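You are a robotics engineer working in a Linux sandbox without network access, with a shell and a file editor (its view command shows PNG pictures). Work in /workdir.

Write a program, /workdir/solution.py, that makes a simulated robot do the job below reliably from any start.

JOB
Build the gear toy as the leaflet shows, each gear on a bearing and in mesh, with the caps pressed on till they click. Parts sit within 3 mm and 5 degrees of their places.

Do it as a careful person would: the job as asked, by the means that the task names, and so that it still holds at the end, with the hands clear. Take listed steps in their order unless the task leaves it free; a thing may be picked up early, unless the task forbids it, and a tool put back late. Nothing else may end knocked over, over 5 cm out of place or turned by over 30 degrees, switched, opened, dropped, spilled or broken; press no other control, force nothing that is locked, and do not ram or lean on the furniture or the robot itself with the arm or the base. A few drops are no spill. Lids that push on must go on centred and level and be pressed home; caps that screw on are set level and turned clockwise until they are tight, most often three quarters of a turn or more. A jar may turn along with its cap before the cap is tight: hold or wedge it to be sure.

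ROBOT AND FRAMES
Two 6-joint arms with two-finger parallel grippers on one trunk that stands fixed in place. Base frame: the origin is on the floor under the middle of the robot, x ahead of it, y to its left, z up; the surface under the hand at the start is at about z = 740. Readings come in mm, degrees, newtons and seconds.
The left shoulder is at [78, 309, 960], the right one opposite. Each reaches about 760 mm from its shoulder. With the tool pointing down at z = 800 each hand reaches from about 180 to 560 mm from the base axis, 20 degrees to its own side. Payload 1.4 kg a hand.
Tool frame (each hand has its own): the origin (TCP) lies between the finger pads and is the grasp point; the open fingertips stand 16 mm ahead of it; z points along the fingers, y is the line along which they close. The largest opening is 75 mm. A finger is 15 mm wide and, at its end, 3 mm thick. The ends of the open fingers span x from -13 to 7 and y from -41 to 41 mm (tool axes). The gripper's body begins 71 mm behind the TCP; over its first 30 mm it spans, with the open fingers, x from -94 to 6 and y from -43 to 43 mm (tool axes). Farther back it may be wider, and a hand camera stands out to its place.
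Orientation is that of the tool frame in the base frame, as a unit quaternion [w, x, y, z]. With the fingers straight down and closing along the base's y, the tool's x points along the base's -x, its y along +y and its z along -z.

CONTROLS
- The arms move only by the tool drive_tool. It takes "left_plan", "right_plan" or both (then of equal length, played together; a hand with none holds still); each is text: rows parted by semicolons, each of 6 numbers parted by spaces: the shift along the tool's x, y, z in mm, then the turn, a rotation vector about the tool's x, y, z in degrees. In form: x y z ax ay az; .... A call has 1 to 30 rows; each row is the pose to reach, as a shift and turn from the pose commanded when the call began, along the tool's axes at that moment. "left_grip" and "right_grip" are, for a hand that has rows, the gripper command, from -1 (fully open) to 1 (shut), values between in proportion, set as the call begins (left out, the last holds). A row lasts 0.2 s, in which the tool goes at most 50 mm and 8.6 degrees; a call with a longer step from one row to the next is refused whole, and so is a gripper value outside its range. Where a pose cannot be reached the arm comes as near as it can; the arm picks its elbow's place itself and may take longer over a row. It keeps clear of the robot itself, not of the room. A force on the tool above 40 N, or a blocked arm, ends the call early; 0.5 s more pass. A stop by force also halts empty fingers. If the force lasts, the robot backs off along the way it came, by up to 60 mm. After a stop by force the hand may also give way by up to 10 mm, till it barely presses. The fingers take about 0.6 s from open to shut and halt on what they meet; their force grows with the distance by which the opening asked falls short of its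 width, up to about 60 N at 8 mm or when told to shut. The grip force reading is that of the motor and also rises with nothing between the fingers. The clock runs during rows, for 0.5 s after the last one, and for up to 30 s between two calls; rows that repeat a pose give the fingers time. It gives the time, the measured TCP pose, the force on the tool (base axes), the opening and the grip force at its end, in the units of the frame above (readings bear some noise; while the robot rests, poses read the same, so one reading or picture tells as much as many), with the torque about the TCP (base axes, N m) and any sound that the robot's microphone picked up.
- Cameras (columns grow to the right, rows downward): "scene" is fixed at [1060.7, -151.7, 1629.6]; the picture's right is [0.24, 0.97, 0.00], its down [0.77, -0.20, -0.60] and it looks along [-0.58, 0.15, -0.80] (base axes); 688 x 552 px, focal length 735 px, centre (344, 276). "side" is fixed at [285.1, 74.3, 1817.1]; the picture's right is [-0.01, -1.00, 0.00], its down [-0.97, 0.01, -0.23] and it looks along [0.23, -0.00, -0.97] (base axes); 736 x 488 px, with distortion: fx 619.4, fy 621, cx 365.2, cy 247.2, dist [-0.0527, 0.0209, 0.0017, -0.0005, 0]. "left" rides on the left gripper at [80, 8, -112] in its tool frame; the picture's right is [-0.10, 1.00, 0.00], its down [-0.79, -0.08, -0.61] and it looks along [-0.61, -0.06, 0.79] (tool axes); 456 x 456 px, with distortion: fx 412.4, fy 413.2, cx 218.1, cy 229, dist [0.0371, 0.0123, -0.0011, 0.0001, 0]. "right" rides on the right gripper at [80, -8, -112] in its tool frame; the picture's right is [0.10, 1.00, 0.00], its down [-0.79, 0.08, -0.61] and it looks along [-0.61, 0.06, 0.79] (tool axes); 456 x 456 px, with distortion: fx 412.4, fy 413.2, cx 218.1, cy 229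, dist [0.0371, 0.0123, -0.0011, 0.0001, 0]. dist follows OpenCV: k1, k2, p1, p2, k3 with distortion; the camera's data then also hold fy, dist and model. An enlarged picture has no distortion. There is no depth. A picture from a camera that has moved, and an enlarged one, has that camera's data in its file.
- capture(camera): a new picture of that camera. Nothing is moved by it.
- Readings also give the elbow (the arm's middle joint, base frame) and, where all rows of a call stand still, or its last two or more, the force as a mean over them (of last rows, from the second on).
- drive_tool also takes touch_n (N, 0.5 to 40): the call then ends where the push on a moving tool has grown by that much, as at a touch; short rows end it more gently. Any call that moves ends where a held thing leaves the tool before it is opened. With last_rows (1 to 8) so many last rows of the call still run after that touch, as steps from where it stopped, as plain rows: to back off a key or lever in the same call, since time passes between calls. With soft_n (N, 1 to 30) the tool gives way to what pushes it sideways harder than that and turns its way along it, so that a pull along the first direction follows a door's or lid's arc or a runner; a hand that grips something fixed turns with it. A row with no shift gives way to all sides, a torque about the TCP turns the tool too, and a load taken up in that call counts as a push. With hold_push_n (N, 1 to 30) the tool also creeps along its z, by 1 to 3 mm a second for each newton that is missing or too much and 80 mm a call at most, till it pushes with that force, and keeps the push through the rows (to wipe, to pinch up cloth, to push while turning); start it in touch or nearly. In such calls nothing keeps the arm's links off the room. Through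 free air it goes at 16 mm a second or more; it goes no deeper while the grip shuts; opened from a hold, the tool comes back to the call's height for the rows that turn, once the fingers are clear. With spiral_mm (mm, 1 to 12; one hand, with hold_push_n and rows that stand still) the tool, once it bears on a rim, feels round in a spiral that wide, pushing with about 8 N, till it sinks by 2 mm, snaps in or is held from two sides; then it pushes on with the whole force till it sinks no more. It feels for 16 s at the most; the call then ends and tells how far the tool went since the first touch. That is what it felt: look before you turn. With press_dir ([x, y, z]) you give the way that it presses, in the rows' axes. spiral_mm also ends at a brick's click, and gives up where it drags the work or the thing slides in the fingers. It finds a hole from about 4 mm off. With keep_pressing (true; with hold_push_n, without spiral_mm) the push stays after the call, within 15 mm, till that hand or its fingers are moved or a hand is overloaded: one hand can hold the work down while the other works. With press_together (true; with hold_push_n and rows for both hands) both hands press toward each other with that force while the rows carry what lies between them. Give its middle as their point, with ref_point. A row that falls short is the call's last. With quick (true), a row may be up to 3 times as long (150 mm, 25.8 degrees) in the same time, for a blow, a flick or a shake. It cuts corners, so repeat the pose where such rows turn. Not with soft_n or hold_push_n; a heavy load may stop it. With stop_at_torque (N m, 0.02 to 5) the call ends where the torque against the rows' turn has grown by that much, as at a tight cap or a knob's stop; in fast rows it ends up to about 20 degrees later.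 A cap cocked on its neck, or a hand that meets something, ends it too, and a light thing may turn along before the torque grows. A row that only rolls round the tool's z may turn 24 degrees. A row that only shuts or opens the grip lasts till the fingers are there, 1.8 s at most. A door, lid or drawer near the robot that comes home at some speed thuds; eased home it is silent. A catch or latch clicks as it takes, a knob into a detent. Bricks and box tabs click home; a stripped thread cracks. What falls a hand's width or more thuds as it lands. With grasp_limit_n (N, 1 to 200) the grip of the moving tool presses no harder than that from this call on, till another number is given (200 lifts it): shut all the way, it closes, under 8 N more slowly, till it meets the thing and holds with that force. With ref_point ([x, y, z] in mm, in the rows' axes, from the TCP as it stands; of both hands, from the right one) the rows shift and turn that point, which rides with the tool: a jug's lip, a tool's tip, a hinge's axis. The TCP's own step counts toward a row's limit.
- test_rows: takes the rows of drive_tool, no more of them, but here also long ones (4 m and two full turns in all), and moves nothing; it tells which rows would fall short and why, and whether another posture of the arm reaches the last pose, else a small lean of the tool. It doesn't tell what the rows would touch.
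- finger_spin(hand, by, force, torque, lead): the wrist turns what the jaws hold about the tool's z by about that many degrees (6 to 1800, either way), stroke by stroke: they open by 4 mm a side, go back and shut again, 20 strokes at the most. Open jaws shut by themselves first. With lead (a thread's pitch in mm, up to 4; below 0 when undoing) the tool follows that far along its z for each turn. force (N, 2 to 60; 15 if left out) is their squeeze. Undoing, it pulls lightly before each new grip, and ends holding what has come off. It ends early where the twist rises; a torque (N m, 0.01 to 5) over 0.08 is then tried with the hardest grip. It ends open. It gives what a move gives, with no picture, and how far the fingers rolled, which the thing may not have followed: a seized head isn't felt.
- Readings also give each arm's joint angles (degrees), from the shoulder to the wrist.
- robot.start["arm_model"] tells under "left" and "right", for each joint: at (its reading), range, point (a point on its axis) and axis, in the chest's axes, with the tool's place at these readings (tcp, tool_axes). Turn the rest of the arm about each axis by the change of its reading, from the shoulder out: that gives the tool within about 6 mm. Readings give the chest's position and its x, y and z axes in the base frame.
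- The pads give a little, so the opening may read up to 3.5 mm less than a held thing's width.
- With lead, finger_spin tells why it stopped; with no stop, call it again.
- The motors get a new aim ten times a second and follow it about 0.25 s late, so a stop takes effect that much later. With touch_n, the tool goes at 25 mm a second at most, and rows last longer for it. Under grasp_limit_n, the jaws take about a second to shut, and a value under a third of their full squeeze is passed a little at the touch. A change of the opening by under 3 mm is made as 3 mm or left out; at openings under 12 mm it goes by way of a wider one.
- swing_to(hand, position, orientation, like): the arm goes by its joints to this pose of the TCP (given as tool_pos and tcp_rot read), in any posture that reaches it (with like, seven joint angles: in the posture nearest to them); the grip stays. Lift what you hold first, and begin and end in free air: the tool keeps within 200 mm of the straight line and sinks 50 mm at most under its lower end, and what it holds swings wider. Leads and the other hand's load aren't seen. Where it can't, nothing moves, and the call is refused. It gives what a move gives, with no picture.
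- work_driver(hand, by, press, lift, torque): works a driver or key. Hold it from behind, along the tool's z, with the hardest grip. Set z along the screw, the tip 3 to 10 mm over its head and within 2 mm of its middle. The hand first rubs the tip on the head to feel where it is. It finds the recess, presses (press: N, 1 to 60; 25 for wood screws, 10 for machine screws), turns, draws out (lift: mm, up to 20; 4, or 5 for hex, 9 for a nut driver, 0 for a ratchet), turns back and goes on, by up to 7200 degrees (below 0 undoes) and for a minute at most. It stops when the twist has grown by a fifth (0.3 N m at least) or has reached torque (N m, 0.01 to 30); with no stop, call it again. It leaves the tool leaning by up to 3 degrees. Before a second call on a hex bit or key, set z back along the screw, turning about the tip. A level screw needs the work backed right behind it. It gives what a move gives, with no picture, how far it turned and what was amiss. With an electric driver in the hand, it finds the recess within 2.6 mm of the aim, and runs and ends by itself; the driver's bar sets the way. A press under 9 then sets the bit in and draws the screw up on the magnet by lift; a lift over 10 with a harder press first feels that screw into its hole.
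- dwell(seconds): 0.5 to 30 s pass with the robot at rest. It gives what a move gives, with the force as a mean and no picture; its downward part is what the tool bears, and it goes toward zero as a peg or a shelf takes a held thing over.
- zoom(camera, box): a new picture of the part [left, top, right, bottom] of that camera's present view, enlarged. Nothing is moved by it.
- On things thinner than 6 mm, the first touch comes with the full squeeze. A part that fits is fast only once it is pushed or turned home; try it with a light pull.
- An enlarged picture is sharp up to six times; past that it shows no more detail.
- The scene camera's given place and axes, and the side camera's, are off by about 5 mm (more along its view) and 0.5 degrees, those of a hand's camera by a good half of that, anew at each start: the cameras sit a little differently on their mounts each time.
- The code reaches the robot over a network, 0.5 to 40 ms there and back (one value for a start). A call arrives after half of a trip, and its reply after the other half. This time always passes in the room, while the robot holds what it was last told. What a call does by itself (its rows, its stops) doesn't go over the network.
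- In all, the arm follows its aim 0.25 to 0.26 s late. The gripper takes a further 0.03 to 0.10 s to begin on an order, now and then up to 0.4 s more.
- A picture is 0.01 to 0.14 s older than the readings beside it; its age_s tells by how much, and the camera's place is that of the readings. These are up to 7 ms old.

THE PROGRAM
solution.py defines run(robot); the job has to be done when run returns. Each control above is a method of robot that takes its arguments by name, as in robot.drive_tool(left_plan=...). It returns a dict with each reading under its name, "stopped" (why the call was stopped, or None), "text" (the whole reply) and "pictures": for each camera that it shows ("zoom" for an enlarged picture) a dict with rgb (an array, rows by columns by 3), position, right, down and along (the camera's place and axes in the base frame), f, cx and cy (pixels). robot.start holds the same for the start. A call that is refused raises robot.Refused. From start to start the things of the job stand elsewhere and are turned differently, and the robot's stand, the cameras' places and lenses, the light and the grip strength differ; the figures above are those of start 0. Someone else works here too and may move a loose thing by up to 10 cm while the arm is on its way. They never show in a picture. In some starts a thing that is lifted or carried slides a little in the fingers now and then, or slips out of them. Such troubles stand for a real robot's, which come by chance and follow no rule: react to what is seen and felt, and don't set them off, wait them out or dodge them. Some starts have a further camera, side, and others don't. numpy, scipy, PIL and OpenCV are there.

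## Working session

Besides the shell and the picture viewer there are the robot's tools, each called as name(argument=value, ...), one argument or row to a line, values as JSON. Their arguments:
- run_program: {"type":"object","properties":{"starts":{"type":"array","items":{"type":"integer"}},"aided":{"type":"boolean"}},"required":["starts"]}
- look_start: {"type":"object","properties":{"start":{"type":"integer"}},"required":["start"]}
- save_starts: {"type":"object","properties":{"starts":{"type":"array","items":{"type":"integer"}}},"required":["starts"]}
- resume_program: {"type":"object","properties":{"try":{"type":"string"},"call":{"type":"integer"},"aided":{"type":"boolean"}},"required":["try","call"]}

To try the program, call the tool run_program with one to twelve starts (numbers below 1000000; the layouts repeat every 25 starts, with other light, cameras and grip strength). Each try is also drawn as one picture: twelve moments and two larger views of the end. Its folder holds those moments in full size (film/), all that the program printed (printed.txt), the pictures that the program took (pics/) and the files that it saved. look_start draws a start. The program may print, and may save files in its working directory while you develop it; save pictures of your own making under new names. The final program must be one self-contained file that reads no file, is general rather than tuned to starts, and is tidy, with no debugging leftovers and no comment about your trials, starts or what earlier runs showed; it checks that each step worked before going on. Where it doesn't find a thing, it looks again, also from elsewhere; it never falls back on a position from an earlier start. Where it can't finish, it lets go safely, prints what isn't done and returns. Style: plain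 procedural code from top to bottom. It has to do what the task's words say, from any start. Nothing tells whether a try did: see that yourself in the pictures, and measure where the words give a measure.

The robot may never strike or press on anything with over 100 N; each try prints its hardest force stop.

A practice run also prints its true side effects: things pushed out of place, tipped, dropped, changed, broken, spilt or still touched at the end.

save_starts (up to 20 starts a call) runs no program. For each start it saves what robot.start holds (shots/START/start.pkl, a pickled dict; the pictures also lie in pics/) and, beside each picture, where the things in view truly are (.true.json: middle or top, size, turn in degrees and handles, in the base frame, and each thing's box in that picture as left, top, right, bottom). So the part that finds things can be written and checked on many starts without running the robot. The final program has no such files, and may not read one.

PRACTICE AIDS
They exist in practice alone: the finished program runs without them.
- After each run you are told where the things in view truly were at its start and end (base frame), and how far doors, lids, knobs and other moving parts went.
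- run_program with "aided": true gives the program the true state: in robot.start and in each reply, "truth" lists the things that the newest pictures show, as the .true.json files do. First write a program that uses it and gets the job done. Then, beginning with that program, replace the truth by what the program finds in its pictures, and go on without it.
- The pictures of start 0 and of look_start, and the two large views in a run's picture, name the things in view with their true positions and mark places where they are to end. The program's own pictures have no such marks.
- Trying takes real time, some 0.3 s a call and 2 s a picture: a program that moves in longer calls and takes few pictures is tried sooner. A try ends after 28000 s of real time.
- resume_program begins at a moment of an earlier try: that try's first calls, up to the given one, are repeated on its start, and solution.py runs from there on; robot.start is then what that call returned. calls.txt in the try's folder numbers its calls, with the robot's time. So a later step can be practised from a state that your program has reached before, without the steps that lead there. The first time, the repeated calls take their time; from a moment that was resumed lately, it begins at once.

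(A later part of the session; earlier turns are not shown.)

```bash
cd /workdir; cat src/f_calibrate.py src/g_survey.py
```

```text
# ---------------------------------------------------------------- finding the base and calibrating on it

GRID_ORIGIN, GRID_SIZE = np.array([120.0, -660.0]), (720, 1320)


def top_down(view, z, scale):
    """The picture laid onto the level z (rows along x, columns along y, scale mm a cell), and where it is valid."""
    x, y = (GRID_ORIGIN[k] + np.arange(0, GRID_SIZE[k], scale) for k in (0, 1))
    P = np.stack(np.broadcast_arrays(x[:, None], y[None, :], z), -1)
    coarse = P[::4, ::4]
    valid = in_sight(view, coarse.reshape(-1, 3)).reshape(coarse.shape[:2]).astype(np.uint8)
    valid = cv2.erode(valid, np.ones((2, 2), np.uint8), anchor=(0, 0)).repeat(4, 0).repeat(4, 1)[:len(x), :len(y)]
    return lookup(view["rgb"], project(view, P)), valid > 0


def guess_base(view, z):
    """Poses at which the dark plate could lie in this picture."""
    image, valid = top_down(view, z + PLATE_TOP, 4)
    grey = image.max(2).astype(np.float32)
    dark = np.where(grey < 0.5 * np.percentile(grey[valid], 70), 1.0, -1.0).astype(np.float32) * valid
    found = []
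    for yaw in range(0, 180, 6):
        outline = PLATE @ euler("Z", yaw)[:2, :2].T
        template = np.zeros((81, 81), np.float32)
        for grow, value in ((1.25, -1), (1.0, 1)):
            cv2.fillConvexPoly(template, np.int32(np.round(40 + outline[:, ::-1] * grow / 4)), value)
        fit = cv2.filter2D(dark, -1, template, borderType=cv2.BORDER_CONSTANT) - cv2.filter2D(np.maximum(-dark, 0), -1, np.abs(template), borderType=cv2.BORDER_CONSTANT)
        _, score, _, (col, row) = cv2.minMaxLoc(fit)
        found.append((score, yaw, np.r_[GRID_ORIGIN + 4 * np.array([row, col]), z]))
    return [pose(p, euler("Z", yaw + flip)) for _, yaw, p in sorted(found, key=lambda f: -f[0])[:3] for flip in (0, 180)]


def fit_base_from_afar(view, guesses, reach):
    return search(view, BASE_SHAPE, guesses, reach, (25, 25, 25, 5, 5, 5), tries=6, widths=(16, 12, 10, 7, 5, 3, 2.5, 2))


def find_base(cell, arm):
    """Looks over the middle of the table, from several places if need be. Returns the view and the fit."""
    for x, y in ((330, 60), (330, -60), (330, 180), (400, 0), (260, 0), (330, 320)):
        swing(arm, pose((x, arm["side"] * y, cell["table"] + 260), facing(0, 5)))
        view = picture(arm)
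        fit = fit_base_from_afar(view, guess_base(view, cell["table"] + MAT_THICKNESS), 20)
        if fit[1] > 0.5 and len(visible_edges(view, BASE_SHAPE, fit[0])) > 120:
            return view, fit
    raise Trouble("the toy's base is not to be seen")


def fit_mount(arm, views):
    """Moves the camera on its mount till the fingers appear where the pictures show them."""
    rgb = np.mean([view["rgb"] for view in views], 0).astype(np.uint8)
    view = dict(views[0], rgb=rgb, T=arm["given_mount"], blockers=[], fields={})
    view.pop("coarse", None)
    T, score, _ = search(view, finger_outline(view["width"]), [np.eye(4)], 9, (10, 10, 10, 0.01, 0.01, 0.01))
    if score > 0.6:
        arm["finger_mount"] = shifted(arm["given_mount"], -T[:3, 3])
    return score > 0.6


def fit_joint_errors(cell, sightings):
    """Finds the offsets of the joints with which all sightings put the base at one level place."""
    arms, start = list(cell["arms"].values()), cell["base"]

    def unpack(x):
        for arm, values in zip(arms, x[4:].reshape(2, 12)):
            arm["error"], arm["mount"] = values[:9], pose(R=turn(values[9:])) @ arm["finger_mount"]
        return pose(start[:3, 3] + x[:3], euler("Z", heading(start[:3, 0]) + x[3]))

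    def misses(x):
        base = unpack(x)
        rows = [weight @ offset(truly(arm, read) @ arm["mount"] @ seen, base) for arm, read, seen, weight in sightings]
        return np.r_[np.concatenate(rows), x[4:] / np.tile([1, 1.5, 2, 4, 4, 4, 15, 15, 15, 0.3, 0.3, 0.3], 2), (base[2, 3] - cell["table"] - MAT_THICKNESS) / 6]

    cell["base"] = unpack(least_squares(misses, np.r_[np.zeros(4), arms[0]["error"], np.zeros(3), arms[1]["error"], np.zeros(3)], loss="soft_l1").x)


def calibration_poses(cell, arm, count):
    """Poses that look at the base from safe heights, as unlike each other in the joints as can be."""
    target = apply(cell["base"], (0, 0, 30))
    toward = heading(target - arm["foot"])
    yaw, pitch, roll, distance = (a.ravel() for a in np.meshgrid(toward + np.arange(-75, 76, 15), np.arange(-10, 46, 5), (-30, 0, 30), (280, 340, 400)))
    R = facing(yaw, pitch, roll)
    poses = pose(target - (R @ (arm["mount"] @ np.r_[0, -0.22, 0.97, 0])[:3]) * distance[:, None] - R @ arm["mount"][:3, 3], R)
    q, margin = inverse(arm, poses)[0], reach_margin(arm, poses)
    lowest = apply(poses, hand_points(75))[..., 2].min(1)
    good = (margin > 6) & (lowest > cell["table"] + 165) & (poses[:, 1, 3] * arm["side"] > -90) & (poses[:, 0, 3] > 260) & (poses[:, 0, 3] < 620)
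    q, poses, chosen = q[good], poses[good], [inverse(arm, arm["tool"])[0]]
    for _ in range(count):
        k = norm(q[:, None] - np.array(chosen), axis=2).min(1).argmax()
        chosen.append(q[k])
    tour = [chosen.pop(0)]
    while chosen:
        tour.append(chosen.pop(int(norm(np.array(chosen) - tour[-1], axis=1).argmin())))
    return forward(arm, np.array(tour[1:]))


def calibrate(cell):
    """Learns how each hand's camera sits and how far the joints' readings are off."""
    sightings = []
    for arm in cell["arms"].values():
        take_over(cell, arm)
        view, fit = find_base(cell, arm)
        cell.setdefault("base", fit[0])
        views, count = [], 0
        for T in [*calibration_poses(cell, arm, 7), None]:
            views.append(view)
            mounted = fit_mount(arm, views)
            if fit[1] > 0.45:
                spread = inv(fit[2]) + np.diag([1.0, 1.0, 1.0, 0.25, 0.25, 0.25]) ** 2
                sightings.append((arm, view["read"], inv(view["T"]) @ fit[0], np.linalg.cholesky(inv(spread)).T))
                fit_joint_errors(cell, sightings)
                count += 1
            if T is not None:
                swing(arm, T)
                view = picture(arm)
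                fit = fit_base_from_afar(view, [cell["base"]], 30)
        if count < 4 or not mounted:
            raise Trouble("the %s hand's camera could not be calibrated" % arm["hand"])
    cell["table"] = cell["base"][2, 3] - MAT_THICKNESS


# ---------------------------------------------------------------- finding the mat and the loose parts

MAT_SIZE = np.array([300.0, 740.0])
LIKELY, SURE = 0.4, 0.55
HUES = np.array([357.0, 18.0, 46.0, 138.0, 220.0])


def cells(P, scale):
    """Grid cells (column, row) of points."""
    return np.int32(np.round((np.asarray(P)[..., :2] - GRID_ORIGIN)[..., ::-1] / scale))


def corners_of(size):
    return np.array([(1, 1), (-1, 1), (-1, -1), (1, -1)]) * size / 2


def find_mat(cell, views):
    """The outline of the grey mat on the warm table."""
    votes = 0
    for view in views:
        image, valid = top_down(view, cell["table"] + MAT_THICKNESS, 2)
        red, blue = image[..., 0] + 1.0, image[..., 2] + 1.0
        warmth = (red - blue) / (red + blue)
        valid &= image.max(2) > 70
        low, high = np.percentile(warmth[valid], (15, 85))
        votes = votes + valid * np.sign(low + 0.4 * (high - low) - warmth) * (high - low > 0.06)
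    votes, found = np.clip(votes, -1, 1).astype(np.float32), []
    for yaw in np.arange(-6, 6.1, 0.5):
        template = np.zeros((261, 441), np.float32)
        for grow, value in ((24, -1), (0, 1), (-24, 0.1)):
            outline = corners_of(MAT_SIZE + grow) @ euler("Z", yaw)[:2, :2].T
            cv2.fillConvexPoly(template, np.int32(np.round(16 * ((220, 130) + outline[:, ::-1] / 2))), value, shift=4)
        _, score, _, (col, row) = cv2.minMaxLoc(cv2.filter2D(votes, -1, template, borderType=cv2.BORDER_CONSTANT))
        found.append((score, yaw, row, col))
    _, yaw, row, col = max(found)
    cell["mat"] = pose(np.r_[GRID_ORIGIN + (2 * row, 2 * col), cell["table"] + MAT_THICKNESS], euler("Z", yaw))


def colour_classes(rgb):
    """For each pixel the number of the toy colour nearest in hue, or -1 where it is pale or dark."""
    hue, saturation, value = np.moveaxis(cv2.cvtColor(np.float32(rgb) / 255, cv2.COLOR_RGB2HSV), -1, 0)
    miss = np.abs(wrap(hue[..., None] - HUES))
    return np.where((saturation > 0.52) & (value > 0.15) & (miss.min(-1) < 30), miss.argmin(-1), -1)


def floor_at(cell, P):
    inside = (np.abs(apply(inv(cell["mat"]), P)[..., :2]) < MAT_SIZE / 2).all(-1)
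    return cell["table"] + MAT_THICKNESS * inside


def toy_blockers(cell, grow):
    return [(toy_shape(cell["fitted"]), cell["base"], grow)]


def blockers_near(cell, P):
    """The toy and the loose parts that could hide something at P."""
    loose = [(dict(solids=other["bulk"]), other["T"], 0.5) for other in cell["loose"] if other["radius"] + 6 < norm((other["T"][:3, 3] - P)[:2]) < 130]
    return loose + (toy_blockers(cell, 1.0) if norm(cell["base"][:3, 3] - P) < 280 else [])


def roundness(image, radius):
    """For each cell: the share of a circle round it along which the image has an edge."""
    field = edge_field(dict(rgb=image, fields={}), 0.9)
    size = norm(field, axis=2, keepdims=True) + 1e-6
    field = field / size * squash(size)
    u, v = np.meshgrid(*[np.arange(-14.0, 15.0)] * 2)
    ring, angle = np.exp(-(np.hypot(u, v) - radius) ** 2), 2 * np.arctan2(v, u)
    return sum(cv2.filter2D(field[..., k], -1, np.float32(ring * wave(angle) / ring.sum())) for k, wave in enumerate((np.cos, np.sin)))


def spots(cell, view):
    """Places where something coloured or round shows, each with the kinds of part that it could be."""
    level = cell["table"] + 18
    image, valid = top_down(dict(view, blockers=view["blockers"] + toy_blockers(cell, 2.0)), level, 1)
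    nearest = distance_transform_edt(~valid[::3, ::3], return_distances=False, return_indices=True)
    ground = cv2.medianBlur(image[::3, ::3][nearest[0], nearest[1]], 41).repeat(3, 0).repeat(3, 1)
    lab, ground = (cv2.cvtColor(np.float32(a) / 255, cv2.COLOR_RGB2Lab) for a in (cv2.blur(image, (3, 3)), ground))
    classes, found = np.where(valid & (norm(lab - ground, axis=2) > 18), colour_classes(image), -1), []
    for k, colour in enumerate(COLOURS):
        mask = cv2.morphologyEx(np.uint8(classes == k), cv2.MORPH_CLOSE, np.ones((3, 3), np.uint8))
        _, _, stats, middles = cv2.connectedComponentsWithStats(cv2.morphologyEx(mask, cv2.MORPH_OPEN, np.ones((5, 5), np.uint8)))
        for area, (col, row) in zip(stats[1:, cv2.CC_STAT_AREA], middles[1:]):
            names = [colour + " gear"] * int(area > 1100) + [colour + " spacer"] * int(k > 0 and area < 1700) + ["bearing"] * int(k == 4 and area < 400)
            if names and 70 < area < 6000:
                found.append((area, row, col, names))
    score = np.maximum(roundness(image, 8.5), roundness(image, 10.5)) * valid
    for row, col in zip(*np.nonzero((score > 0.66) & (score == cv2.dilate(score, np.ones((21, 21), np.uint8))))):
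        found.append((score[row, col], row, col, ["cap", "bearing"]))
    found = [(np.r_[GRID_ORIGIN + (row, col), level], names) for _, row, col, names in sorted(found, key=lambda f: -f[0])]
    return [(P, names) for P, names in found if apply(inv(cell["mat"]), P)[0] < MAT_SIZE[0] / 2 + 40]


def half_height(kind, axis):
    """How far a part whose axis points this way reaches below its middle."""
    rise = np.abs(axis[..., 2])
    return kind["height"] / 2 * rise + kind["radius"] * np.sqrt(np.maximum(1 - rise ** 2, 0))


def resting_height(cell, kind, P, R):
    """The height of the middle of a part that rests at P, turned by R. A tilted gear leans on the mat's edge."""
    tilted = kind["sort"] == "gear" and abs(R[2, 2]) < 0.996
    return (cell["table"] if tilted else floor_at(cell, P)) + half_height(kind, R[:, 2]) + kind.get("peg", 0.0)


def on_floor(cell, view, kind, P, R):
    """The pose on the line of sight through P at which a part that is turned by R rests on the mat or the table."""
    P = on_level(view, P, cell["table"] + MAT_THICKNESS / 2 + half_height(kind, R[:, 2]))
    return pose(on_level(view, P, resting_height(cell, kind, P, R)), R)


def settled(cell, kind, T):
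    return pose((*T[:2, 3], resting_height(cell, kind, T[:3, 3], T[:3, :3])), T[:3, :3])


def likeness(view, kind, T, others):
    """How well the colours where the part would show agree with its kind and its way up, 0 to 1."""
    def sample(radius, z):
        P = apply(T, euler("Z", np.arange(0, 360, 20)) @ (radius, 0, z))
        P = P[in_sight(view, P, others)]
        return lookup(view["rgb"], project(view, P)[None]) if len(P) else np.zeros((1, 1, 3), np.uint8)

    end = np.sign((view["T"][:3, 3] - T[:3, 3]) @ T[:3, 2]) * kind["height"] / 2
    if kind["sort"] == "bearing":
        seal = sample(7.4, end).astype(float)
        return np.mean(seal[..., 2] > 1.25 * seal[..., 0] + 5) * np.mean(colour_classes(sample(10, end)) < 0)
    if kind["sort"] == "cap":
        face, middle = sample(5.8, end).astype(float), sample(1.5, end).astype(float)
        pale = np.mean((face.min(2) > 0.72 * face.max(2)) & (face.max(2) > 0.4 * np.percentile(view["rgb"].max(2), 80)))
        return pale * (1.0 if (middle.mean() < 0.8 * face.mean()) == (end < 0) else 0.7)
    rings = [(21, -5), (23, -9)] if kind["sort"] == "gear" else [(6, end), (6, 0), (6, -end)]
    return np.mean(np.concatenate([colour_classes(sample(*ring))[0] for ring in rings]) == COLOURS.index(kind["colour"]))


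def turn_gear(view, kind, T, sigma, others):
    """Of the turns at which a gear's wheel looks the same, the one at which its pinion or handle fits too."""
    turns = T @ pose(R=euler("Z", np.arange(22 if kind["crank"] else 11) * WHEEL_PITCH))
    T = max(turns, key=lambda T: edge_score(view, T, visible_edges(view, kind["shape"], T, others)))
    return refine([view], kind["shape"], T, T, sigma, others, (4, 3, 2.5, 2))


def fit_loose(cell, view, kind, P, others):
    """The best of the ways in which a part of this kind could rest near P: (merit, pose)."""
    ways = [([np.eye(3)], (10, 10, 4, 3, 3, 0.1))]
    if kind["sort"] == "gear":
        tilts = [np.eye(3)]
        if np.ptp(floor_at(cell, P + euler("Z", np.arange(0, 360, 45)) @ (45, 0, 0))):
            tilts += [cell["mat"][:3, :3] @ turn(v) for v in ((13, 0, 0), (-13, 0, 0), (0, 13, 0), (0, -13, 0))]
        ways = [(tilt @ euler("Z", np.arange(4) * WHEEL_PITCH / 4), (10, 10, 5, 6, 6, 6)) for tilt in tilts]
    elif kind["sort"] == "spacer":
        ways += [(euler("ZY", np.arange(0, 180, 12), 90), (10, 10, 4, 5, 5, 10))]
    elif kind["sort"] == "cap":
        ways += [([euler("X", 180)], ways[0][1]), (euler("ZY", np.arange(0, 360, 20), 90), (10, 10, 4, 5, 5, 10))]
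    fits = []
    for turns, sigma in ways:
        shape = WHEEL_SHAPE if kind["sort"] == "gear" else kind["shape"]
        T = search(view, shape, [on_floor(cell, view, kind, P, R) for R in turns], 10 + kind["radius"] / 2, sigma, others, 2 + len(turns) // 6)[0]
        T = on_floor(cell, view, kind, T[:3, 3], T[:3, :3])
        T, score, _ = refine([view], shape, T, T, sigma, others, (5, 3, 2.5, 2))
        if kind["sort"] == "gear":
            T, score, _ = turn_gear(view, kind, T, sigma, others)
        shown = len(visible_edges(view, shape, T, others)) / max(len(visible_edges(dict(view, blockers=[]), shape, T)), 1)
        fits.append((score * likeness(view, kind, T, others) * min(1.0, shown / 0.7), T))
    return max(fits, key=lambda fit: fit[0])


def identify(cell, view, P, names):
    others = blockers_near(cell, P)
    (merit, T), name = max(((fit_loose(cell, view, KINDS[name], P, others), name) for name in names), key=lambda fit: fit[0][0])
    return dict(KINDS[name], T=settled(cell, KINDS[name], T), merit=merit)


def take_stock(cell, arm):
    """Adds to the list of loose parts those that the hand's camera sees from where it is."""
    view = picture(arm)
    eye = view["T"][:3, 3]
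    for P, names in spots(cell, view):
        behind = (eye + 1.2 * (P - eye))[None]
        if any(hidden(dict(solids=part["bulk"]), part["T"], 3.0, behind, eye)[0] for part in cell["loose"] if part["merit"] > SURE):
            continue
        part = identify(cell, picture(arm, P, 50 if "gear" in names[0] else 38), P, names)
        rivals = [other for other in cell["loose"] if norm(other["T"][:3, 3] - part["T"][:3, 3]) < 15 or (part["colour"] and other["name"] == part["name"])]
        used = part["colour"] and any(other["name"] == part["name"] for other in cell["fitted"])
        if not used and part["merit"] > max([LIKELY] + [other["merit"] for other in rivals]):
            cell["loose"] = [other for other in cell["loose"] if not any(other is rival for rival in rivals)] + [part]


def lookouts(cell, x, ys):
    """Arms and poses from which the camera looks over the table, starting at the given places."""
    found = []
    for y in ys:
        arm = cell["arms"]["left" if y > 0 else "right"]
        poses = pose((x, y, cell["table"] + 250), facing(0, np.arange(5, 40, 5)))
        found += [(arm, T) for T in poses[reach_margin(arm, poses) > 6][:1]]
    return found


def missing(cell):
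    counts = [(name, (5 if not kind["colour"] else 1) - sum(part["name"] == name for part in cell["fitted"] + cell["loose"])) for name, kind in KINDS.items()]
    return [name for name, count in counts if count > 0]


def find_ground(cell):
    """Finds the mat in pictures from both hands."""
    views = []
    for arm, T in lookouts(cell, 320, (-100, -400, 100, 400)):
        take_over(cell, arm)
        swing(arm, T)
        views.append(picture(arm))
    find_mat(cell, views)


def survey(cell, near=None):
    """Looks over the table till all parts are known, first round the point near if one is given."""
    places = lookouts(cell, 320, (-420, -250, -80, 80, 250, 420)) + lookouts(cell, 230, (335, 165, -165, -335))
    places += lookouts(cell, 400, (-500, -335, -165, -1, 165, 335, 500))
    if near is not None:
        places.sort(key=lambda place: norm(place[1][:2, 3] + (140, 0) - near[:2]))
    for count, (arm, T) in enumerate(places):
        if not missing(cell) and (near is not None or count >= 6):
            break
        take_over(cell, arm)
        travel(cell, arm, T, 75.0)
        take_stock(cell, arm)
```

```bash
cd /workdir; cat src/h_plan.py
```

```text
# ---------------------------------------------------------------- choosing poses that are in reach and clear of things

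MARGINS = (2.5, 7.0, 14.0)
TRUNK = ((185.0, 890.0), (135.0, 1040.0))
PAD = np.array([0.0, 0.0, 10.0])
FINGERTIPS = box((-6, 7), (-1, 1), (16,))
YAWS, PITCHES = (a.ravel() for a in np.meshgrid(np.arange(-150.0, 151.0, 7.5), np.arange(-40.0, 66.0, 2.5)))
ORIENTATIONS = facing(YAWS, PITCHES)


def height_maps(cell, without=None, toy=True):
    """The heights of all that stands on the table, once for each of the margins that are added round things."""
    pieces = [apply(cell["mat"], np.c_[corners_of(MAT_SIZE), np.zeros(4)])]
    if toy:
        pieces += [apply(cell["base"], np.c_[PLATE, np.full(len(PLATE), COLLAR_TOP)])] + bulk_points(BASE_SHAPE["solids"], cell["base"])
        pieces += [piece for part in cell["fitted"] if part is not without for piece in bulk_points(part["bulk"], cell["base"] @ part["seat"])]
    pieces += [piece for part in cell["loose"] if part is not without for piece in bulk_points(part["bulk"], part["T"])]
    maps = np.full((len(MARGINS), *GRID_SIZE), cell["table"], np.float32)
    x, y = np.ogrid[:GRID_SIZE[0], :GRID_SIZE[1]]
    behind_mat = (x + GRID_ORIGIN[0] - cell["mat"][0, 3]) * cell["mat"][0, 0] + (y + GRID_ORIGIN[1] - cell["mat"][1, 3]) * cell["mat"][1, 0] - MAT_SIZE[0] / 2
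    for heights, margin in zip(maps, MARGINS):
        for piece in sorted(pieces, key=lambda piece: piece[:, 2].max()):
            outline, top = cv2.convexHull(cells(piece, 1)), float(piece[:, 2].max())
            cv2.fillConvexPoly(heights, outline, top)
            cv2.polylines(heights, [outline], True, top, int(2 * margin))
        np.maximum(heights, cell["table"] + 1.7 * (behind_mat - 40 + 2 * margin), out=heights, casting="unsafe")
        for edge, top in TRUNK:
            heights[:int(edge + margin - GRID_ORIGIN[0])] = top
    return maps


def clearance(maps, poses, points, wobble=0.03):
    """For each map and each pose, how far the lowest of the points stays above the map."""
    P = apply(poses, points)
    col, row = np.moveaxis(np.clip(cells(P, 1), 0, np.array(GRID_SIZE[::-1]) - 1), -1, 0)
    return (P[..., 2] - wobble * np.maximum(norm(points - PAD, axis=1) - 25, 0) - maps[:, row, col]).min(-1)


def rate(arm, maps, poses, width, rise=50.0, spare=0.0):
    """What speaks against each tool pose: little reach to spare, a twisted wrist, things near the hand."""
    margin = np.minimum(reach_margin(arm, poses), reach_margin(arm, shifted(poses, rise * UP)))
    q = inverse(arm, poses)[0]
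    cost = np.where(margin > 3 + spare, 25 / np.maximum(margin, 3) + (q[:, 4] / 45) ** 2 + (q[:, 5] / 90) ** 2 + ((q[:, 1:4].sum(1) - 80) / 30) ** 2, np.inf)
    near = np.argsort(cost)[:min(400, np.isfinite(cost).sum())]
    gaps, total = clearance(maps, poses[near], hand_points(width), 0.03 + 0.008 * spare), np.full(len(poses), np.inf)
    total[near] = cost[near] + np.where(gaps[0] < 0.3, np.inf, 4.0 * (gaps[1] < 0) + 1.0 * (gaps[2] < 0))
    return total


def tip_drop(R):
    """How far the fingertips reach below the pads' middle."""
    return -((FINGERTIPS - PAD) @ np.swapaxes(R, -1, -2))[..., 2].min(-1)


def attitude(T):
    """0 for a part that stands upright, 90 for one that lies, 180 for one that is upside down."""
    return 90 * int(np.round(lean(T) / 90))


def grasps(cell, part):
    """Tool poses that take the part, with the opening to come in with and a cost for each."""
    centre, axis = part["T"][:3, 3], part["T"][:3, 2]
    floor = centre[2] - half_height(part, axis) - part.get("peg", 0.0)
    if attitude(part["T"]) == 90:
        skew = np.abs(wrap(YAWS - heading(axis), 180))
        for chosen, width, cost in ((skew < 26, part["grip"], (skew / 12) ** 2), (skew > 74, part["height"], 6 + ((90 - skew) / 7) ** 2)):
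            R = ORIENTATIONS[chosen]
            yield pose(centre + UP * np.maximum(floor + 2 + tip_drop(R) - centre[2], 0)[:, None] - R @ PAD, R), width, cost[chosen]
    else:
        up = axis * np.sign(axis[2])
        tilt = turn_between(UP, up) if abs(axis[2]) < 0.997 else np.eye(3)
        chosen = PITCHES % 5 == 0
        R = ORIENTATIONS[chosen]
        rise = max(part["height"] / 2 - part["depth"], floor + 2 - centre[2]) + tip_drop(R)
        poses, cost = pose(centre + up * rise[:, None] - tilt @ R @ PAD, tilt @ R), np.zeros(len(R))
        if part["sort"] == "gear":
            spin = YAWS[chosen] - heading(tilt.T @ part["T"][:3, 0])
            cost = np.where(np.abs(wrap(spin, 180)) < 35, np.abs(wrap(spin, 180)) / 35, np.inf) if part["crank"] else (wrap(spin, PINION_PITCH) / 6) ** 2
        yield poses, part["grip"], cost


def in_hand(part, tool, width):
    """The pose in the tool frame that the part takes when the fingers shut on it."""
    G = inv(tool) @ part["T"]
    axis = unit(G[:3, 2] * ((1, 0, 1) if width == part["grip"] else (0, 1, 0)))
    return pose(G[:3, 3] * (1, 0, 1), turn_between(G[:3, 2], axis) @ G[:3, :3])


def upright_ways(part):
    return (0, 180) if part["sort"] == "spacer" else (0,)


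def axle_settings(cell, part, G, seat):
    """Tool poses that hold the part, gripped as G says, on its seat; with a cost for each."""
    target = cell["base"] @ seat
    spins = np.arange(22) * WHEEL_PITCH if part["sort"] == "gear" else np.arange(0, 360, 7.5)
    poses = np.concatenate([target @ pose(R=euler("ZY", spins, way)) @ inv(G) for way in upright_ways(part)])
    floor = cell["base"][2, 3] + COLLAR_TOP
    lift = np.maximum(floor + 1.5 - (apply(poses, PAD[None])[:, 0, 2] - tip_drop(poses[:, :3, :3])), 0)
    return shifted(poses, lift[:, None] * UP), lift / 3 + ((170 - lean(poses)) / 15) ** 2


def free_spots(cell, maps, arm, part):
    """Level places with room round them, in easy reach of the arm and as near to the toy as can be."""
    P = np.array([(x, y, 0.0) for x in range(320, 521, 20) for y in range(-400, 401, 20)])
    P[:, 2] = floor_at(cell, P)
    ring = np.concatenate([euler("Z", np.arange(0, 360, 20)) @ (r, 0, 0) for r in np.linspace(0, part["radius"] + 30, 5)])
    col, row = np.moveaxis(cells(P[:, None] + ring, 1), -1, 0)
    level = np.abs(maps[1, row, col] - P[:, 2:]).max(1) < 1
    radius = norm((P - arm["foot"])[:, :2], axis=1)
    P = P[level & (radius < 520) & (P[:, 1] * arm["side"] > -60)]
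    chosen = []
    for spot in sorted(P, key=lambda spot: abs(spot[1] - cell["base"][1, 3])):
        if all(norm(spot - other) > 55 for other in chosen):
            chosen.append(spot)
    return np.array(chosen).reshape(-1, 3)


def table_settings(cell, maps, arm, part, G, ways):
    """Tool poses that set the part, gripped as G says, down on a free spot in one of the given attitudes."""
    axes = ORIENTATIONS @ G[:3, 2]
    tilt = np.min([np.abs(np.degrees(np.arccos(np.clip(axes[:, 2], -1, 1))) - way) for way in ways], 0)
    chosen = (tilt < 11) & (YAWS % 15 == 0) & ((tilt < 1.3) | (PITCHES % 5 == 0))
    R, axes, tilt = ORIENTATIONS[chosen], axes[chosen], tilt[chosen]
    middle = UP * (half_height(part, axes) + 0.5)[:, None]
    lift = np.maximum(1.5 - (middle + R @ (PAD - G[:3, 3]))[:, 2] + tip_drop(R), 0)
    spots = free_spots(cell, maps, arm, part)[:, None]
    poses = pose(spots + middle + lift[:, None] * UP - R @ G[:3, 3], R).reshape(-1, 4, 4)
    cost = ((tilt / 4) ** 2 + lift / 2 + np.abs(spots[..., 1] - cell["base"][1, 3]) / 200).ravel()
    if ways == (90,):
        landed = poses @ G
        flips = [pose(landed[:, :3, 3] - R @ PAD + 4 * UP, R) for yaw in (heading(landed[:, :3, 2]) + way for way in upright_ways(part))
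                 for R in (facing(yaw, -30), facing(yaw + 180, 47))]
        cost += np.where(np.max([reach_margin(arm, flip) for flip in flips], 0) > 8, 0, np.inf)
    return poses, cost


def best_setting(cell, maps, arm, part, G, width, goal, spare=0.0):
    """The best tool pose for letting the part go, and its cost. The goal is a seat on the toy or attitudes on the table."""
    poses, cost = table_settings(cell, maps, arm, part, G, goal) if isinstance(goal, tuple) else axle_settings(cell, part, G, goal)
    poses, cost = poses[np.isfinite(cost)], cost[np.isfinite(cost)]
    if not len(poses):
        return None, np.inf
    rise = 30.0 if isinstance(goal, tuple) else 65.0 + part["height"] * (part["sort"] == "spacer")
    cost = cost + rate(arm, maps, poses, width + 8, rise, spare)
    return poses[cost.argmin()], cost.min()


def best_move(cell, maps, part, goal):
    """(cost, arm, grasp, width) of the best way to bring the part to the goal with one grip."""
    best = (np.inf, None, None, None)
    for arm in cell["arms"].values():
        for poses, width, cost in grasps(cell, part):
            poses, cost = poses[np.isfinite(cost)], cost[np.isfinite(cost)]
            cost, tried = cost + rate(arm, maps, poses, opening(part, width)), []
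            for k in np.argsort(cost):
                G = in_hand(part, poses[k], width)
                if cost[k] >= best[0]:
                    break
                if all(G[:3, 2] @ axis < 0.9995 for axis in tried):
                    tried.append(G[:3, 2])
                    total = cost[k] + best_setting(cell, maps, arm, part, G, width, goal, 4.0)[1]
                    best = min(best, (total, arm, poses[k], width), key=lambda move: move[0])
    return best


def opening(part, width):
    return width + (20 if attitude(part["T"]) == 90 else 12)


def plan_move(cell, part, seat):
    """The next move for a part: onto its seat if one grip will do, else to a better place or attitude on the table."""
    maps, now = height_maps(cell, part), attitude(part["T"])
    if now in upright_ways(part):
        goals = [(seat, 0), (upright_ways(part), 4 + 12 * part.get("moves", 0))]
    elif now == 90:
        goals = [(seat, 0), (upright_ways(part), 2), ((90,), 30)]
    else:
        goals = [((90,), 0), ((180,), 30)]
    best = (np.inf,)
    for goal, extra in goals:
        if best[0] > extra:
            cost, *move = best_move(cell, maps, part, goal)
            best = min(best, (cost + extra, *move, goal), key=lambda move: move[0])
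    if best[0] == np.inf:
        raise Trouble("the %s is out of reach" % part["name"])
    return best[1:]


def travel(cell, arm, T, width=None):
    """Lifts the hand, crosses over as low as is safe and comes down at T; the fingers take the given opening on the way."""
    maps, points = height_maps(cell)[2:], hand_points(max(arm["width"], width or 0))
    if arm["held"]:
        points = np.concatenate([points, *bulk_points(arm["held"]["bulk"], arm["held"]["G"])])
    ends = np.array([arm["tool"], T])
    for level in np.arange(ends[:, 2, 3].min(), cell["table"] + 290, 12):
        q = inverse(arm, as_read(arm, shifted(ends, np.maximum(level - ends[:, 2, 3:], 0) * UP)))[0]
        q = np.clip(q, arm["limits"][:, 0] + 2, arm["limits"][:, 1] - 2)
        aims = forward(arm, np.linspace(*q, 81))
        if clearance(maps, truly(arm, aims), points).min() > 20:
            break
    steps = offset(aims[1:], aims[:-1])
    rows = np.cumsum(np.maximum(norm(steps[:, :3], axis=1) / 32, norm(steps[:, 3:], axis=1) / 6))
    if norm(offset(aims[0], arm["read"])[:3]) > 4:
        move(arm, truly(arm, aims[0]), 100)
    crossing = aims[1:][np.r_[np.diff(rows // 1) > 0, True]]
    move(arm, truly(arm, crossing), 220, **(grip_option(arm, width) if width else {}))
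    if norm(offset(arm["tool"], T)[:3]) > 4:
        move(arm, T, 100)
```

```bash
cd /workdir; cat src/i_handle.py; cat devlib.py; cat exp3.py; cat lg.sh show.py
```

```text
# ---------------------------------------------------------------- taking parts and setting them down

GRIP_FORCE = 22


def forget(cell, part):
    cell["loose"] = [other for other in cell["loose"] if other is not part]


def close_up(arm, part, T):
    return picture(arm, T[:3, 3], np.hypot(part["radius"], part["height"] / 2) + 14)


def see_held(arm, view=None, reach=6):
    """Fits the held part where it sits between the fingers. False if it is not there."""
    part = arm["held"]
    view = view or close_up(arm, part, arm["tool"] @ part["G"])
    local = dict(view, T=arm["mount"], blockers=[(hand_shape(view["width"]), np.eye(4), 0.5)])
    G, sigma = part["G"], (2.5, 1.5, 2.5, 3, 4, 3)
    fits = [refine([local], part["shape"], G, G, sigma, widths=(7, 5, 3, 2.5, 2))]
    if reach:
        guesses = [G @ pose(R=euler("Z", spin)) for spin in ((-8, -4, 0, 4, 8) if part["sort"] == "gear" else (0,))]
        fits.append(search(local, part["shape"], guesses, reach, sigma))
    G, score, _ = max(fits, key=lambda fit: fit[1])
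    if part["sort"] == "gear" and reach:
        G, score, _ = turn_gear(local, part, G, sigma, ())
    if score > 0.35:
        part["G"] = G
    return score > 0.35


def pick(cell, arm, part, grasp, width):
    """Takes the part. False if it turns out to lie elsewhere or otherwise, so that the plan has to be made anew."""
    planned = part["T"]
    take_over(cell, arm)
    hover = (half_height(part, planned[:3, 2]) + planned[2, 3]) - (apply(grasp, PAD)[2] - tip_drop(grasp[:3, :3]))
    travel(cell, arm, shifted(grasp, (hover + 30) * UP), opening(part, width))
    P = planned[:3, 3]
    others = blockers_near(cell, P)
    merit, T = fit_loose(cell, picture(arm, P, part["radius"] + part["height"] / 2 + 20), part, P, others)
    if merit < LIKELY:
        forget(cell, part)
        survey(cell, P)
        return False
    part["T"] = settled(cell, part, T)
    alike = abs(T[:3, 2] @ planned[:3, 2]) if part["sort"] == "spacer" else T[:3, 2] @ planned[:3, 2]
    if alike < 0.99 or norm((T[:3, 3] - P)[:2]) > 9:
        return False
    move(arm, shifted(grasp, T[:3, 3] - P + (hover + 5) * UP), 60)
    T, score, _ = refine([close_up(arm, part, T)], part["shape"], T, T, (3, 3, 2, 2, 2, 3), others, (16, 12, 8, 5, 3, 2.5, 2))
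    if score < 0.35:
        return False
    move(arm, shifted(grasp, T[:3, 3] - P), 40, within=1.6)
    part["G"] = in_hand(dict(part, T=T), arm["tool"], width)
    set_fingers(arm, 0, grasp_limit_n=GRIP_FORCE)
    forget(cell, part)
    if not width - 5 < arm["width"] < width + 2.5:
        let_go(cell, arm, opening(part, width))
        survey(cell, P)
        return False
    arm["held"], part["width"] = part, arm["width"]
    move(arm, shifted(arm["tool"], 30 * UP), 50)
    if not see_held(arm):
        raise Trouble("the %s is not seen in the hand" % part["name"])
    return True


def let_go(cell, arm, width, rise=45):
    set_fingers(arm, width)
    arm["held"] = None
    move(arm, shifted(arm["tool"], rise * UP), 70)


def set_down(cell, arm, ways):
    """Sets the held part down on a free spot and looks how it came to rest."""
    part = arm["held"]
    T, cost = best_setting(cell, height_maps(cell), arm, part, part["G"], part["width"], ways)
    if cost == np.inf:
        raise Trouble("there is no place for the %s" % part["name"])
    travel(cell, arm, shifted(T, 15 * UP))
    move(arm, T, 30, within=2.0)
    P = (arm["tool"] @ part["G"])[:3, 3]
    let_go(cell, arm, part["width"] + 14)
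    found = identify(cell, picture(arm, P, part["radius"] + part["height"] / 2 + 25), P, [part["name"]])
    if found["merit"] > LIKELY:
        cell["loose"].append(dict(found, moves=part.get("moves", 0) + 1))
    else:
        survey(cell, P)


# ---------------------------------------------------------------- putting parts on the axles

def see_toy(cell, arm, views, reach=5, part=None, T=None):
    """Fits the base, with all that is on it, in the pictures."""
    others = [(dict(solids=part["bulk"]), T, 1.5)] if part else []
    shape, T, sigma = toy_shape(cell["fitted"]), cell["base"], (4, 4, 3, 1, 1, 2)
    T = search(views[0], shape, [T], reach, sigma, others, 2)[0]
    T, score, _ = refine(views, shape, T, T, sigma, others, (7, 5, 3, 2.5, 2))
    if score > 0.4:
        cell["base"] = T
    return score > 0.4


def holding_at(cell, arm, seat, rise):
    """The tool pose, turned as little as can be, that holds the part so many mm above its seat."""
    part, target = arm["held"], cell["base"] @ shifted(seat, rise * UP)
    R = (arm["tool"] @ part["G"])[:3, :3]
    R = turn_between(R[:, 2], target[:3, 2] * np.sign(R[2, 2])) @ R
    if part["sort"] == "gear":
        R = R @ euler("Z", wrap(heading(R.T @ target[:3, 0]), WHEEL_PITCH))
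    return pose(target[:3, 3], R) @ inv(part["G"])


def sight(cell, arm, axle, seat, reach=5):
    """Looks at the held part and the toy together. Returns where the part's lower end is, from its seat's."""
    part = arm["held"]
    T = arm["tool"] @ part["G"]
    tip = apply(cell["base"], AXLES[axle])
    views = [picture(arm), picture(arm, (T[:3, 3] + tip) / 2, norm(T[:3, 3] - tip) / 2 + np.hypot(part["radius"], part["height"] / 2) + 8)]
    if not (see_held(arm, views[1], 0) or see_held(arm, views[1], 10)):
        raise Trouble("the %s is not seen in the hand" % part["name"])
    if not see_toy(cell, arm, views, reach, part, arm["tool"] @ part["G"]):
        raise Trouble("the base is not seen")
    T = inv(cell["base"]) @ arm["tool"] @ part["G"]
    return T[:3, 3] - seat[:3, 3] + (UP - T[:3, 2] * np.sign(T[2, 2])) * part["height"] / 2


def thread(cell, arm, axle, seat):
    """Brings the held part over the axle, lowers it onto its seat and lets go."""
    part = arm["held"]
    T, cost = best_setting(cell, height_maps(cell), arm, part, part["G"], part["width"], seat)
    if cost == np.inf:
        return set_down(cell, arm, upright_ways(part))
    lift = (inv(cell["base"]) @ T @ part["G"])[2, 3] - seat[2, 3]
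    to_tip = AXLES[axle, 2] - (seat[2, 3] - part["height"] / 2)
    travel(cell, arm, shifted(T, (to_tip + 22 - lift) * UP))
    sight(cell, arm, axle, seat, 12)
    for attempt in range(4):
        for gap in (9, 3):
            move(arm, holding_at(cell, arm, seat, to_tip + gap), 40, within=2.0)
            miss = sight(cell, arm, axle, seat)
        if norm(miss[:2]) < 1.2:
            drive(arm, [aim_for(arm, holding_at(cell, arm, seat, max(to_tip - 8, lift)))], 20)
            miss = sight(cell, arm, axle, seat)
            if miss[2] < max(to_tip - 4.5, lift + 1.5):
                break
    else:
        raise Trouble("the %s does not go onto its axle" % part["name"])
    drive(arm, [aim_for(arm, holding_at(cell, arm, seat, lift + 0.5))], 30)
    miss = sight(cell, arm, axle, seat)
    let_go(cell, arm, part["width"] + 9, 24)
    check_seat(cell, arm, part, seat, T)


def check_seat(cell, arm, part, seat, T):
    views = [picture(arm), close_up(arm, part, cell["base"] @ seat)]
    see_toy(cell, arm, views, part=part, T=cell["base"] @ seat)
    others = toy_blockers(cell, 0.0)
    spins = np.arange(4) * WHEEL_PITCH / 4 if part["sort"] == "gear" else [0]
    guesses = [cell["base"] @ seat @ pose((0, 0, z), euler("Z", spin)) for z in (-8, -4, 0, 4, 8, 12) for spin in spins]
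    sigma = (0.8, 0.8, 3, 1, 1, 5)
    T, score, _ = max((refine(views[1:], part["shape"], T, T, sigma, others) for T in guesses), key=lambda fit: fit[1])
    if part["sort"] == "gear":
        T, score, _ = turn_gear(views[1], part, T, sigma, others)
    found = inv(cell["base"]) @ T
    cell["fitted"].append(dict(part, seat=pose(seat[:3, 3], euler("Z", heading(found[:3, 0])))))
    return found[:3, 3] - seat[:3, 3], score


def seat_of(cell, name, axle):
    """Where a part belongs, in the frame of the base. A gear is turned so that it meshes with the one before."""
    kind, spin = KINDS[name], 0.0
    bottom = COLLAR_TOP + {"spacer": 0, "bearing": STEP * axle, "gear": STEP * axle + 7, "cap": STEP * axle + 33}[kind["sort"]]
    if kind["sort"] == "gear" and axle:
        before = next(part for part in cell["fitted"] if part["name"] == COLOURS[axle - 1] + " gear")
        line = heading(AXLES[axle] - AXLES[axle - 1])
        spin = line + 180 + WHEEL_PITCH / 2 - wrap(heading(before["seat"][:3, 0]) - line, PINION_PITCH) * WHEEL_PITCH / PINION_PITCH
    return pose((*AXLES[axle, :2], bottom + kind["height"] / 2), euler("Z", spin))


def fit_part(cell, name, axle):
    count = len(cell["fitted"])
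    for _ in range(9):
        if name not in [part["name"] for part in cell["loose"]]:
            survey(cell)
        parts = [part for part in cell["loose"] if part["name"] == name]
        if not parts:
            raise Trouble("no %s is to be found" % name)
        part = min(parts, key=lambda part: (attitude(part["T"]), norm(part["T"][:3, 3] - cell["base"][:3, 3])))
        seat = seat_of(cell, name, axle)
        arm, grasp, width, goal = plan_move(cell, part, seat)
        if pick(cell, arm, part, grasp, width):
            if goal is seat:
                thread(cell, arm, axle, seat)
            else:
                set_down(cell, arm, goal)
        if len(cell["fitted"]) > count:
            return
    raise Trouble("the %s could not be fitted" % name)


# ---------------------------------------------------------------- drawing the base nearer

def base_places(cell):
    """Level poses to which the base can slide without touching anything, the handiest first."""
    start = cell["base"]
    places = np.array([(x, y, start[2, 3]) for x in range(440, 601, 10) for y in range(-120, 121, 10)])
    far = np.max([norm((places - arm["foot"])[:, :2], axis=1) for arm in cell["arms"].values()], 0)
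    rim = np.concatenate([np.linspace(p, q, 20) for p, q in zip(PLATE, np.roll(PLATE, 1, 0))])
    rim = np.c_[rim, np.full(len(rim), 1.0)]
    maps = height_maps(cell, toy=False)[2:]
    for P in places[np.argsort(far + 0.5 * places[:, 0])]:
        way = pose(np.linspace(start[:3, 3], P, 12)[2:], start[:3, :3])
        if clearance(maps, way, rim).min() > -5:
            return P
    return start[:3, 3]


def draw_base(cell):
    """Takes the base by its middle axle and slides it to where both arms work on it with ease."""
    goal = base_places(cell)
    shift = (goal - cell["base"][:3, 3]) * (1, 1, 0)
    if norm(shift) < 20:
        return
    maps, loose, best = height_maps(dict(cell, base=cell["base"])), height_maps(cell, toy=False), (np.inf,)
    axle = apply(cell["base"], AXLES[2])
    col, row = cells(axle, 1)
    maps[:, row - 21:row + 22, col - 21:col + 22] = cell["base"][2, 3] + COLLAR_TOP
    for arm in cell["arms"].values():
        for depth in (45, 35, 25):
            poses = pose(axle - depth * UP - ORIENTATIONS @ PAD, ORIENTATIONS)
            cost = rate(arm, maps, poses, 24) + rate(arm, loose, shifted(poses, shift), 24) - depth / 10
            best = min(best, (cost.min(), arm, poses[cost.argmin()], depth), key=lambda move: move[0])
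    if best[0] == np.inf:
        raise Trouble("the base is out of reach")
    _, arm, grasp, depth = best
    take_over(cell, arm)
    grasp = inv(cell["base"]) @ grasp
    travel(cell, arm, shifted(cell["base"] @ grasp, (depth + 25) * UP), 24)
    if not see_toy(cell, arm, [picture(arm)], 15):
        raise Trouble("the base is not seen")
    move(arm, shifted(cell["base"] @ grasp, (depth + 8) * UP), 50, within=2.0)
    move(arm, cell["base"] @ grasp, 50, within=2.0)
    set_fingers(arm, 0, grasp_limit_n=40)
    start = arm["read"]
    drive(arm, [shifted(arm["aim"], shift + 12 * unit(shift))], 40)
    drive(arm, [arm["read"]], 40)
    cell["base"] = shifted(cell["base"], (arm["read"] - start)[:3, 3] * (1, 1, 0))
    let_go(cell, arm, 24, depth + 45)
    pivot = apply(cell["base"], AXLES[2] * (1, 1, 0))
    guesses = [pose(pivot, euler("Z", spin)) @ pose(-pivot) @ cell["base"] for spin in range(-24, 25, 4)]
    T, score, _ = fit_base_from_afar(picture(arm), guesses, 15)
    if score < 0.35:
        raise Trouble("the base is not seen")
    cell["base"] = pose(np.r_[T[:2, 3], cell["base"][2, 3]], euler("Z", heading(T[:3, 0])))


# ---------------------------------------------------------------- the job

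STEPS = ([(colour + " spacer", axle) for axle, colour in enumerate(COLOURS) if axle] + [("bearing", axle) for axle in range(5)]
         + [(colour + " gear", axle) for axle, colour in enumerate(COLOURS)] + [("cap", axle) for axle in range(5)])


def prepare(robot):
    cell = dict(arms={hand: set_up_arm(robot, hand) for hand in HANDS}, table=740.0, loose=[], fitted=[])
    calibrate(cell)
    find_ground(cell)
    survey(cell)
    return cell
# development helpers, exec'd after the sources
import os,pickle,time,sys,traceback,copy
np.set_printoptions(precision=1,suppress=True,linewidth=190)
def draw(view,shape,T,others=(),im=None,col=(255,0,255),k=1.0):
    if im is None: im=cv2.resize(view['rgb'],None,fx=k,fy=k,interpolation=cv2.INTER_CUBIC)
    e=visible_edges(view,shape,T,others)
    for u in project(view,apply(T,e[:,:3])): cv2.circle(im,tuple(np.round((u+.5)*k-.5).astype(int).tolist()),1 if k>1.3 else 0,col,-1)
    return im
def slim(view): return {k:v for k,v in view.items() if k not in('fields','coarse','blockers')}
def fat(view): return dict(view,fields={},blockers=[(hand_shape(view['width']),view['tool'],0.5)])
LOG=[None];CALLS=[0];SIMT=[0.];T0=time.time();NPIC=[0];LAST=[None]
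def log(*a):
    if LOG[0] is None: LOG[0]=open('log.txt','w')
    print(f'[{CALLS[0]} {SIMT[0]:.0f}s p{NPIC[0]}]',*[round(float(x),2) if isinstance(x,(float,np.floating)) else x for x in a],file=LOG[0],flush=True)
class Spy:
    def __init__(s,r): s.r=r;s.start=r.start;s.Refused=r.Refused
    def __getattr__(s,n):
        f=getattr(s.r,n)
        def g(**k):
            CALLS[0]+=1;r=f(**k);SIMT[0]=r.get('t',SIMT[0]);NPIC[0]+=n=='zoom'
            if r.get('stopped'): log('STOPPED',r['stopped'])
            extra=[l for l in r['text'].split('\n') if any(w in l.lower() for w in ('sound','heard','click','thud','short','slip'))]
            if extra: log('TEXT',extra)
            LAST[0]=r
            return r
        return g
def bare(cell):
    c=dict(cell);c['arms']={h:{k:v for k,v in a.items() if k!='robot'} for h,a in cell['arms'].items()};return c
def checkpoint(cell,name):
    pickle.dump((bare(cell),CALLS[0]),open(f'cp_{name}.pkl','wb'));log('CHECKPOINT',name,f'real {time.time()-T0:.0f}')
def restore(robot,path):
    cell,CALLS[0]=pickle.load(open(path,'rb'))
    for a in cell['arms'].values(): a['robot']=robot;a['trim']=a['trim'][:3]*0
    for l in ('loose','fitted'):
        for p in cell[l]: p.update(KINDS[p['name']])
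    return cell
def wrap_fn(name,after):
    f=globals()[name]
    def g(*a,**k):
        t=time.process_time();r=f(*a,**k);after(r,time.process_time()-t,*a,**k);return r
    globals()[name]=g
def tool_txt(T): return f'{T[:3,3]} yaw {heading(np.cross(T[:3,1],UP)):.0f} pitch {np.degrees(np.arctan2(T[:3,2]@unit(np.cross(T[:3,1],UP)),-T[2,2])):.0f}'
def part_txt(p): return f"{p['name']} {p['T'][:3,3]} lean {lean(p['T']):.0f} m {p['merit']:.2f}"
def hooks():
    os.makedirs('v',exist_ok=True)
    def keep(r,t,arm,*a):
        r['n']=NPIC[0];pickle.dump(dict(slim(r),hand=arm['hand'],mount=arm['mount'],rgb=cv2.imencode('.jpg',r['rgb'],[1,97])[1]),open(f'v/{NPIC[0]}.pkl','wb'))
    wrap_fn('picture',keep)
    wrap_fn('identify',lambda r,t,cell,view,P,names:log(' identify',P,names,'->',part_txt(r),f'cpu {t:.1f}'))
    wrap_fn('survey',lambda r,t,cell,*a:log('SURVEY missing',missing(cell),*['\n    '+part_txt(p) for p in cell['loose']]))
    wrap_fn('plan_move',lambda r,t,cell,part,seat:log('PLAN',part_txt(part),r[0]['hand'],tool_txt(r[1]),'goal',r[3] if isinstance(r[3],tuple) else 'seat',f'cpu {t:.1f}'))
    wrap_fn('pick',lambda r,t,cell,arm,part,*a:log(' picked',r,part_txt(part),'w',arm['width'],'G',part.get('G',np.eye(4))[:3,3]))
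    wrap_fn('see_held',lambda r,t,arm,*a:log('  held',r,arm['held']['G'][:3,3],(arm['held']['G'][:3,2]*57.3)))
    wrap_fn('sight',lambda r,t,cell,arm,*a:log('  sight',r,'tilt',(inv(cell['base'])@arm['tool']@arm['held']['G'])[:2,2]*57.3,'lag',offset(arm['aim'],arm['read'])[:3],f'cpu {t:.1f}'))
    wrap_fn('fit_loose',lambda r,t,cell,view,kind,*a:'T' in kind and log('  look',r[0],r[1][:3,3],'from plan',r[1][:3,3]-kind['T'][:3,3]))
    wrap_fn('check_seat',lambda r,t,*a:log(' SEAT',r))
    wrap_fn('draw_base',lambda r,t,cell:log('BASE',cell['base'][:3,3],heading(cell['base'][:3,0])))
def load_view(run,n):
    v=pickle.load(open(f'/workdir/runs/{run}/v/{n}.pkl','rb'));v['rgb']=cv2.imdecode(v['rgb'],1);return fat(v)

def trace():
    e=sys.exc_info();return 'EXC '+repr(e[1])+' at '+' > '.join(f'{f.name}:{f.lineno}' for f in traceback.extract_tb(e[2]) if f.name!='g')
def run(robot):
    robot=Spy(robot);hooks()
    try:
        cell=restore(robot,'/workdir/runs/018_start0/cp_3.pkl')
        for k,(name,axle) in list(enumerate(STEPS))[len(cell['fitted']):14]:
            fit_part(cell,name,axle);checkpoint(cell,str(k))
    except Exception: log(trace())
#!/bin/sh
# lg.sh RUN [pattern-to-drop]
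grep -v '^    [a-z]* *[a-z]* \[' /workdir/runs/$1/log.txt | grep -Ev "${2:-held True}" | sed 's/ cpu [0-9.]*//; s/  */ /g; s/\[ /[/g' | cut -c1-${3:-150}
import sys
from solution import *
from mont import mont
run=sys.argv[1];ims=[]
for n in sys.argv[2:]:
    im=load_view(run,n)['rgb'];im=cv2.resize(im,(400,400),interpolation=cv2.INTER_AREA);cv2.putText(im,n,(4,16),0,.6,(255,0,255),2);ims.append(im)
mont(ims,min(4,len(ims)),'m1.png')
```

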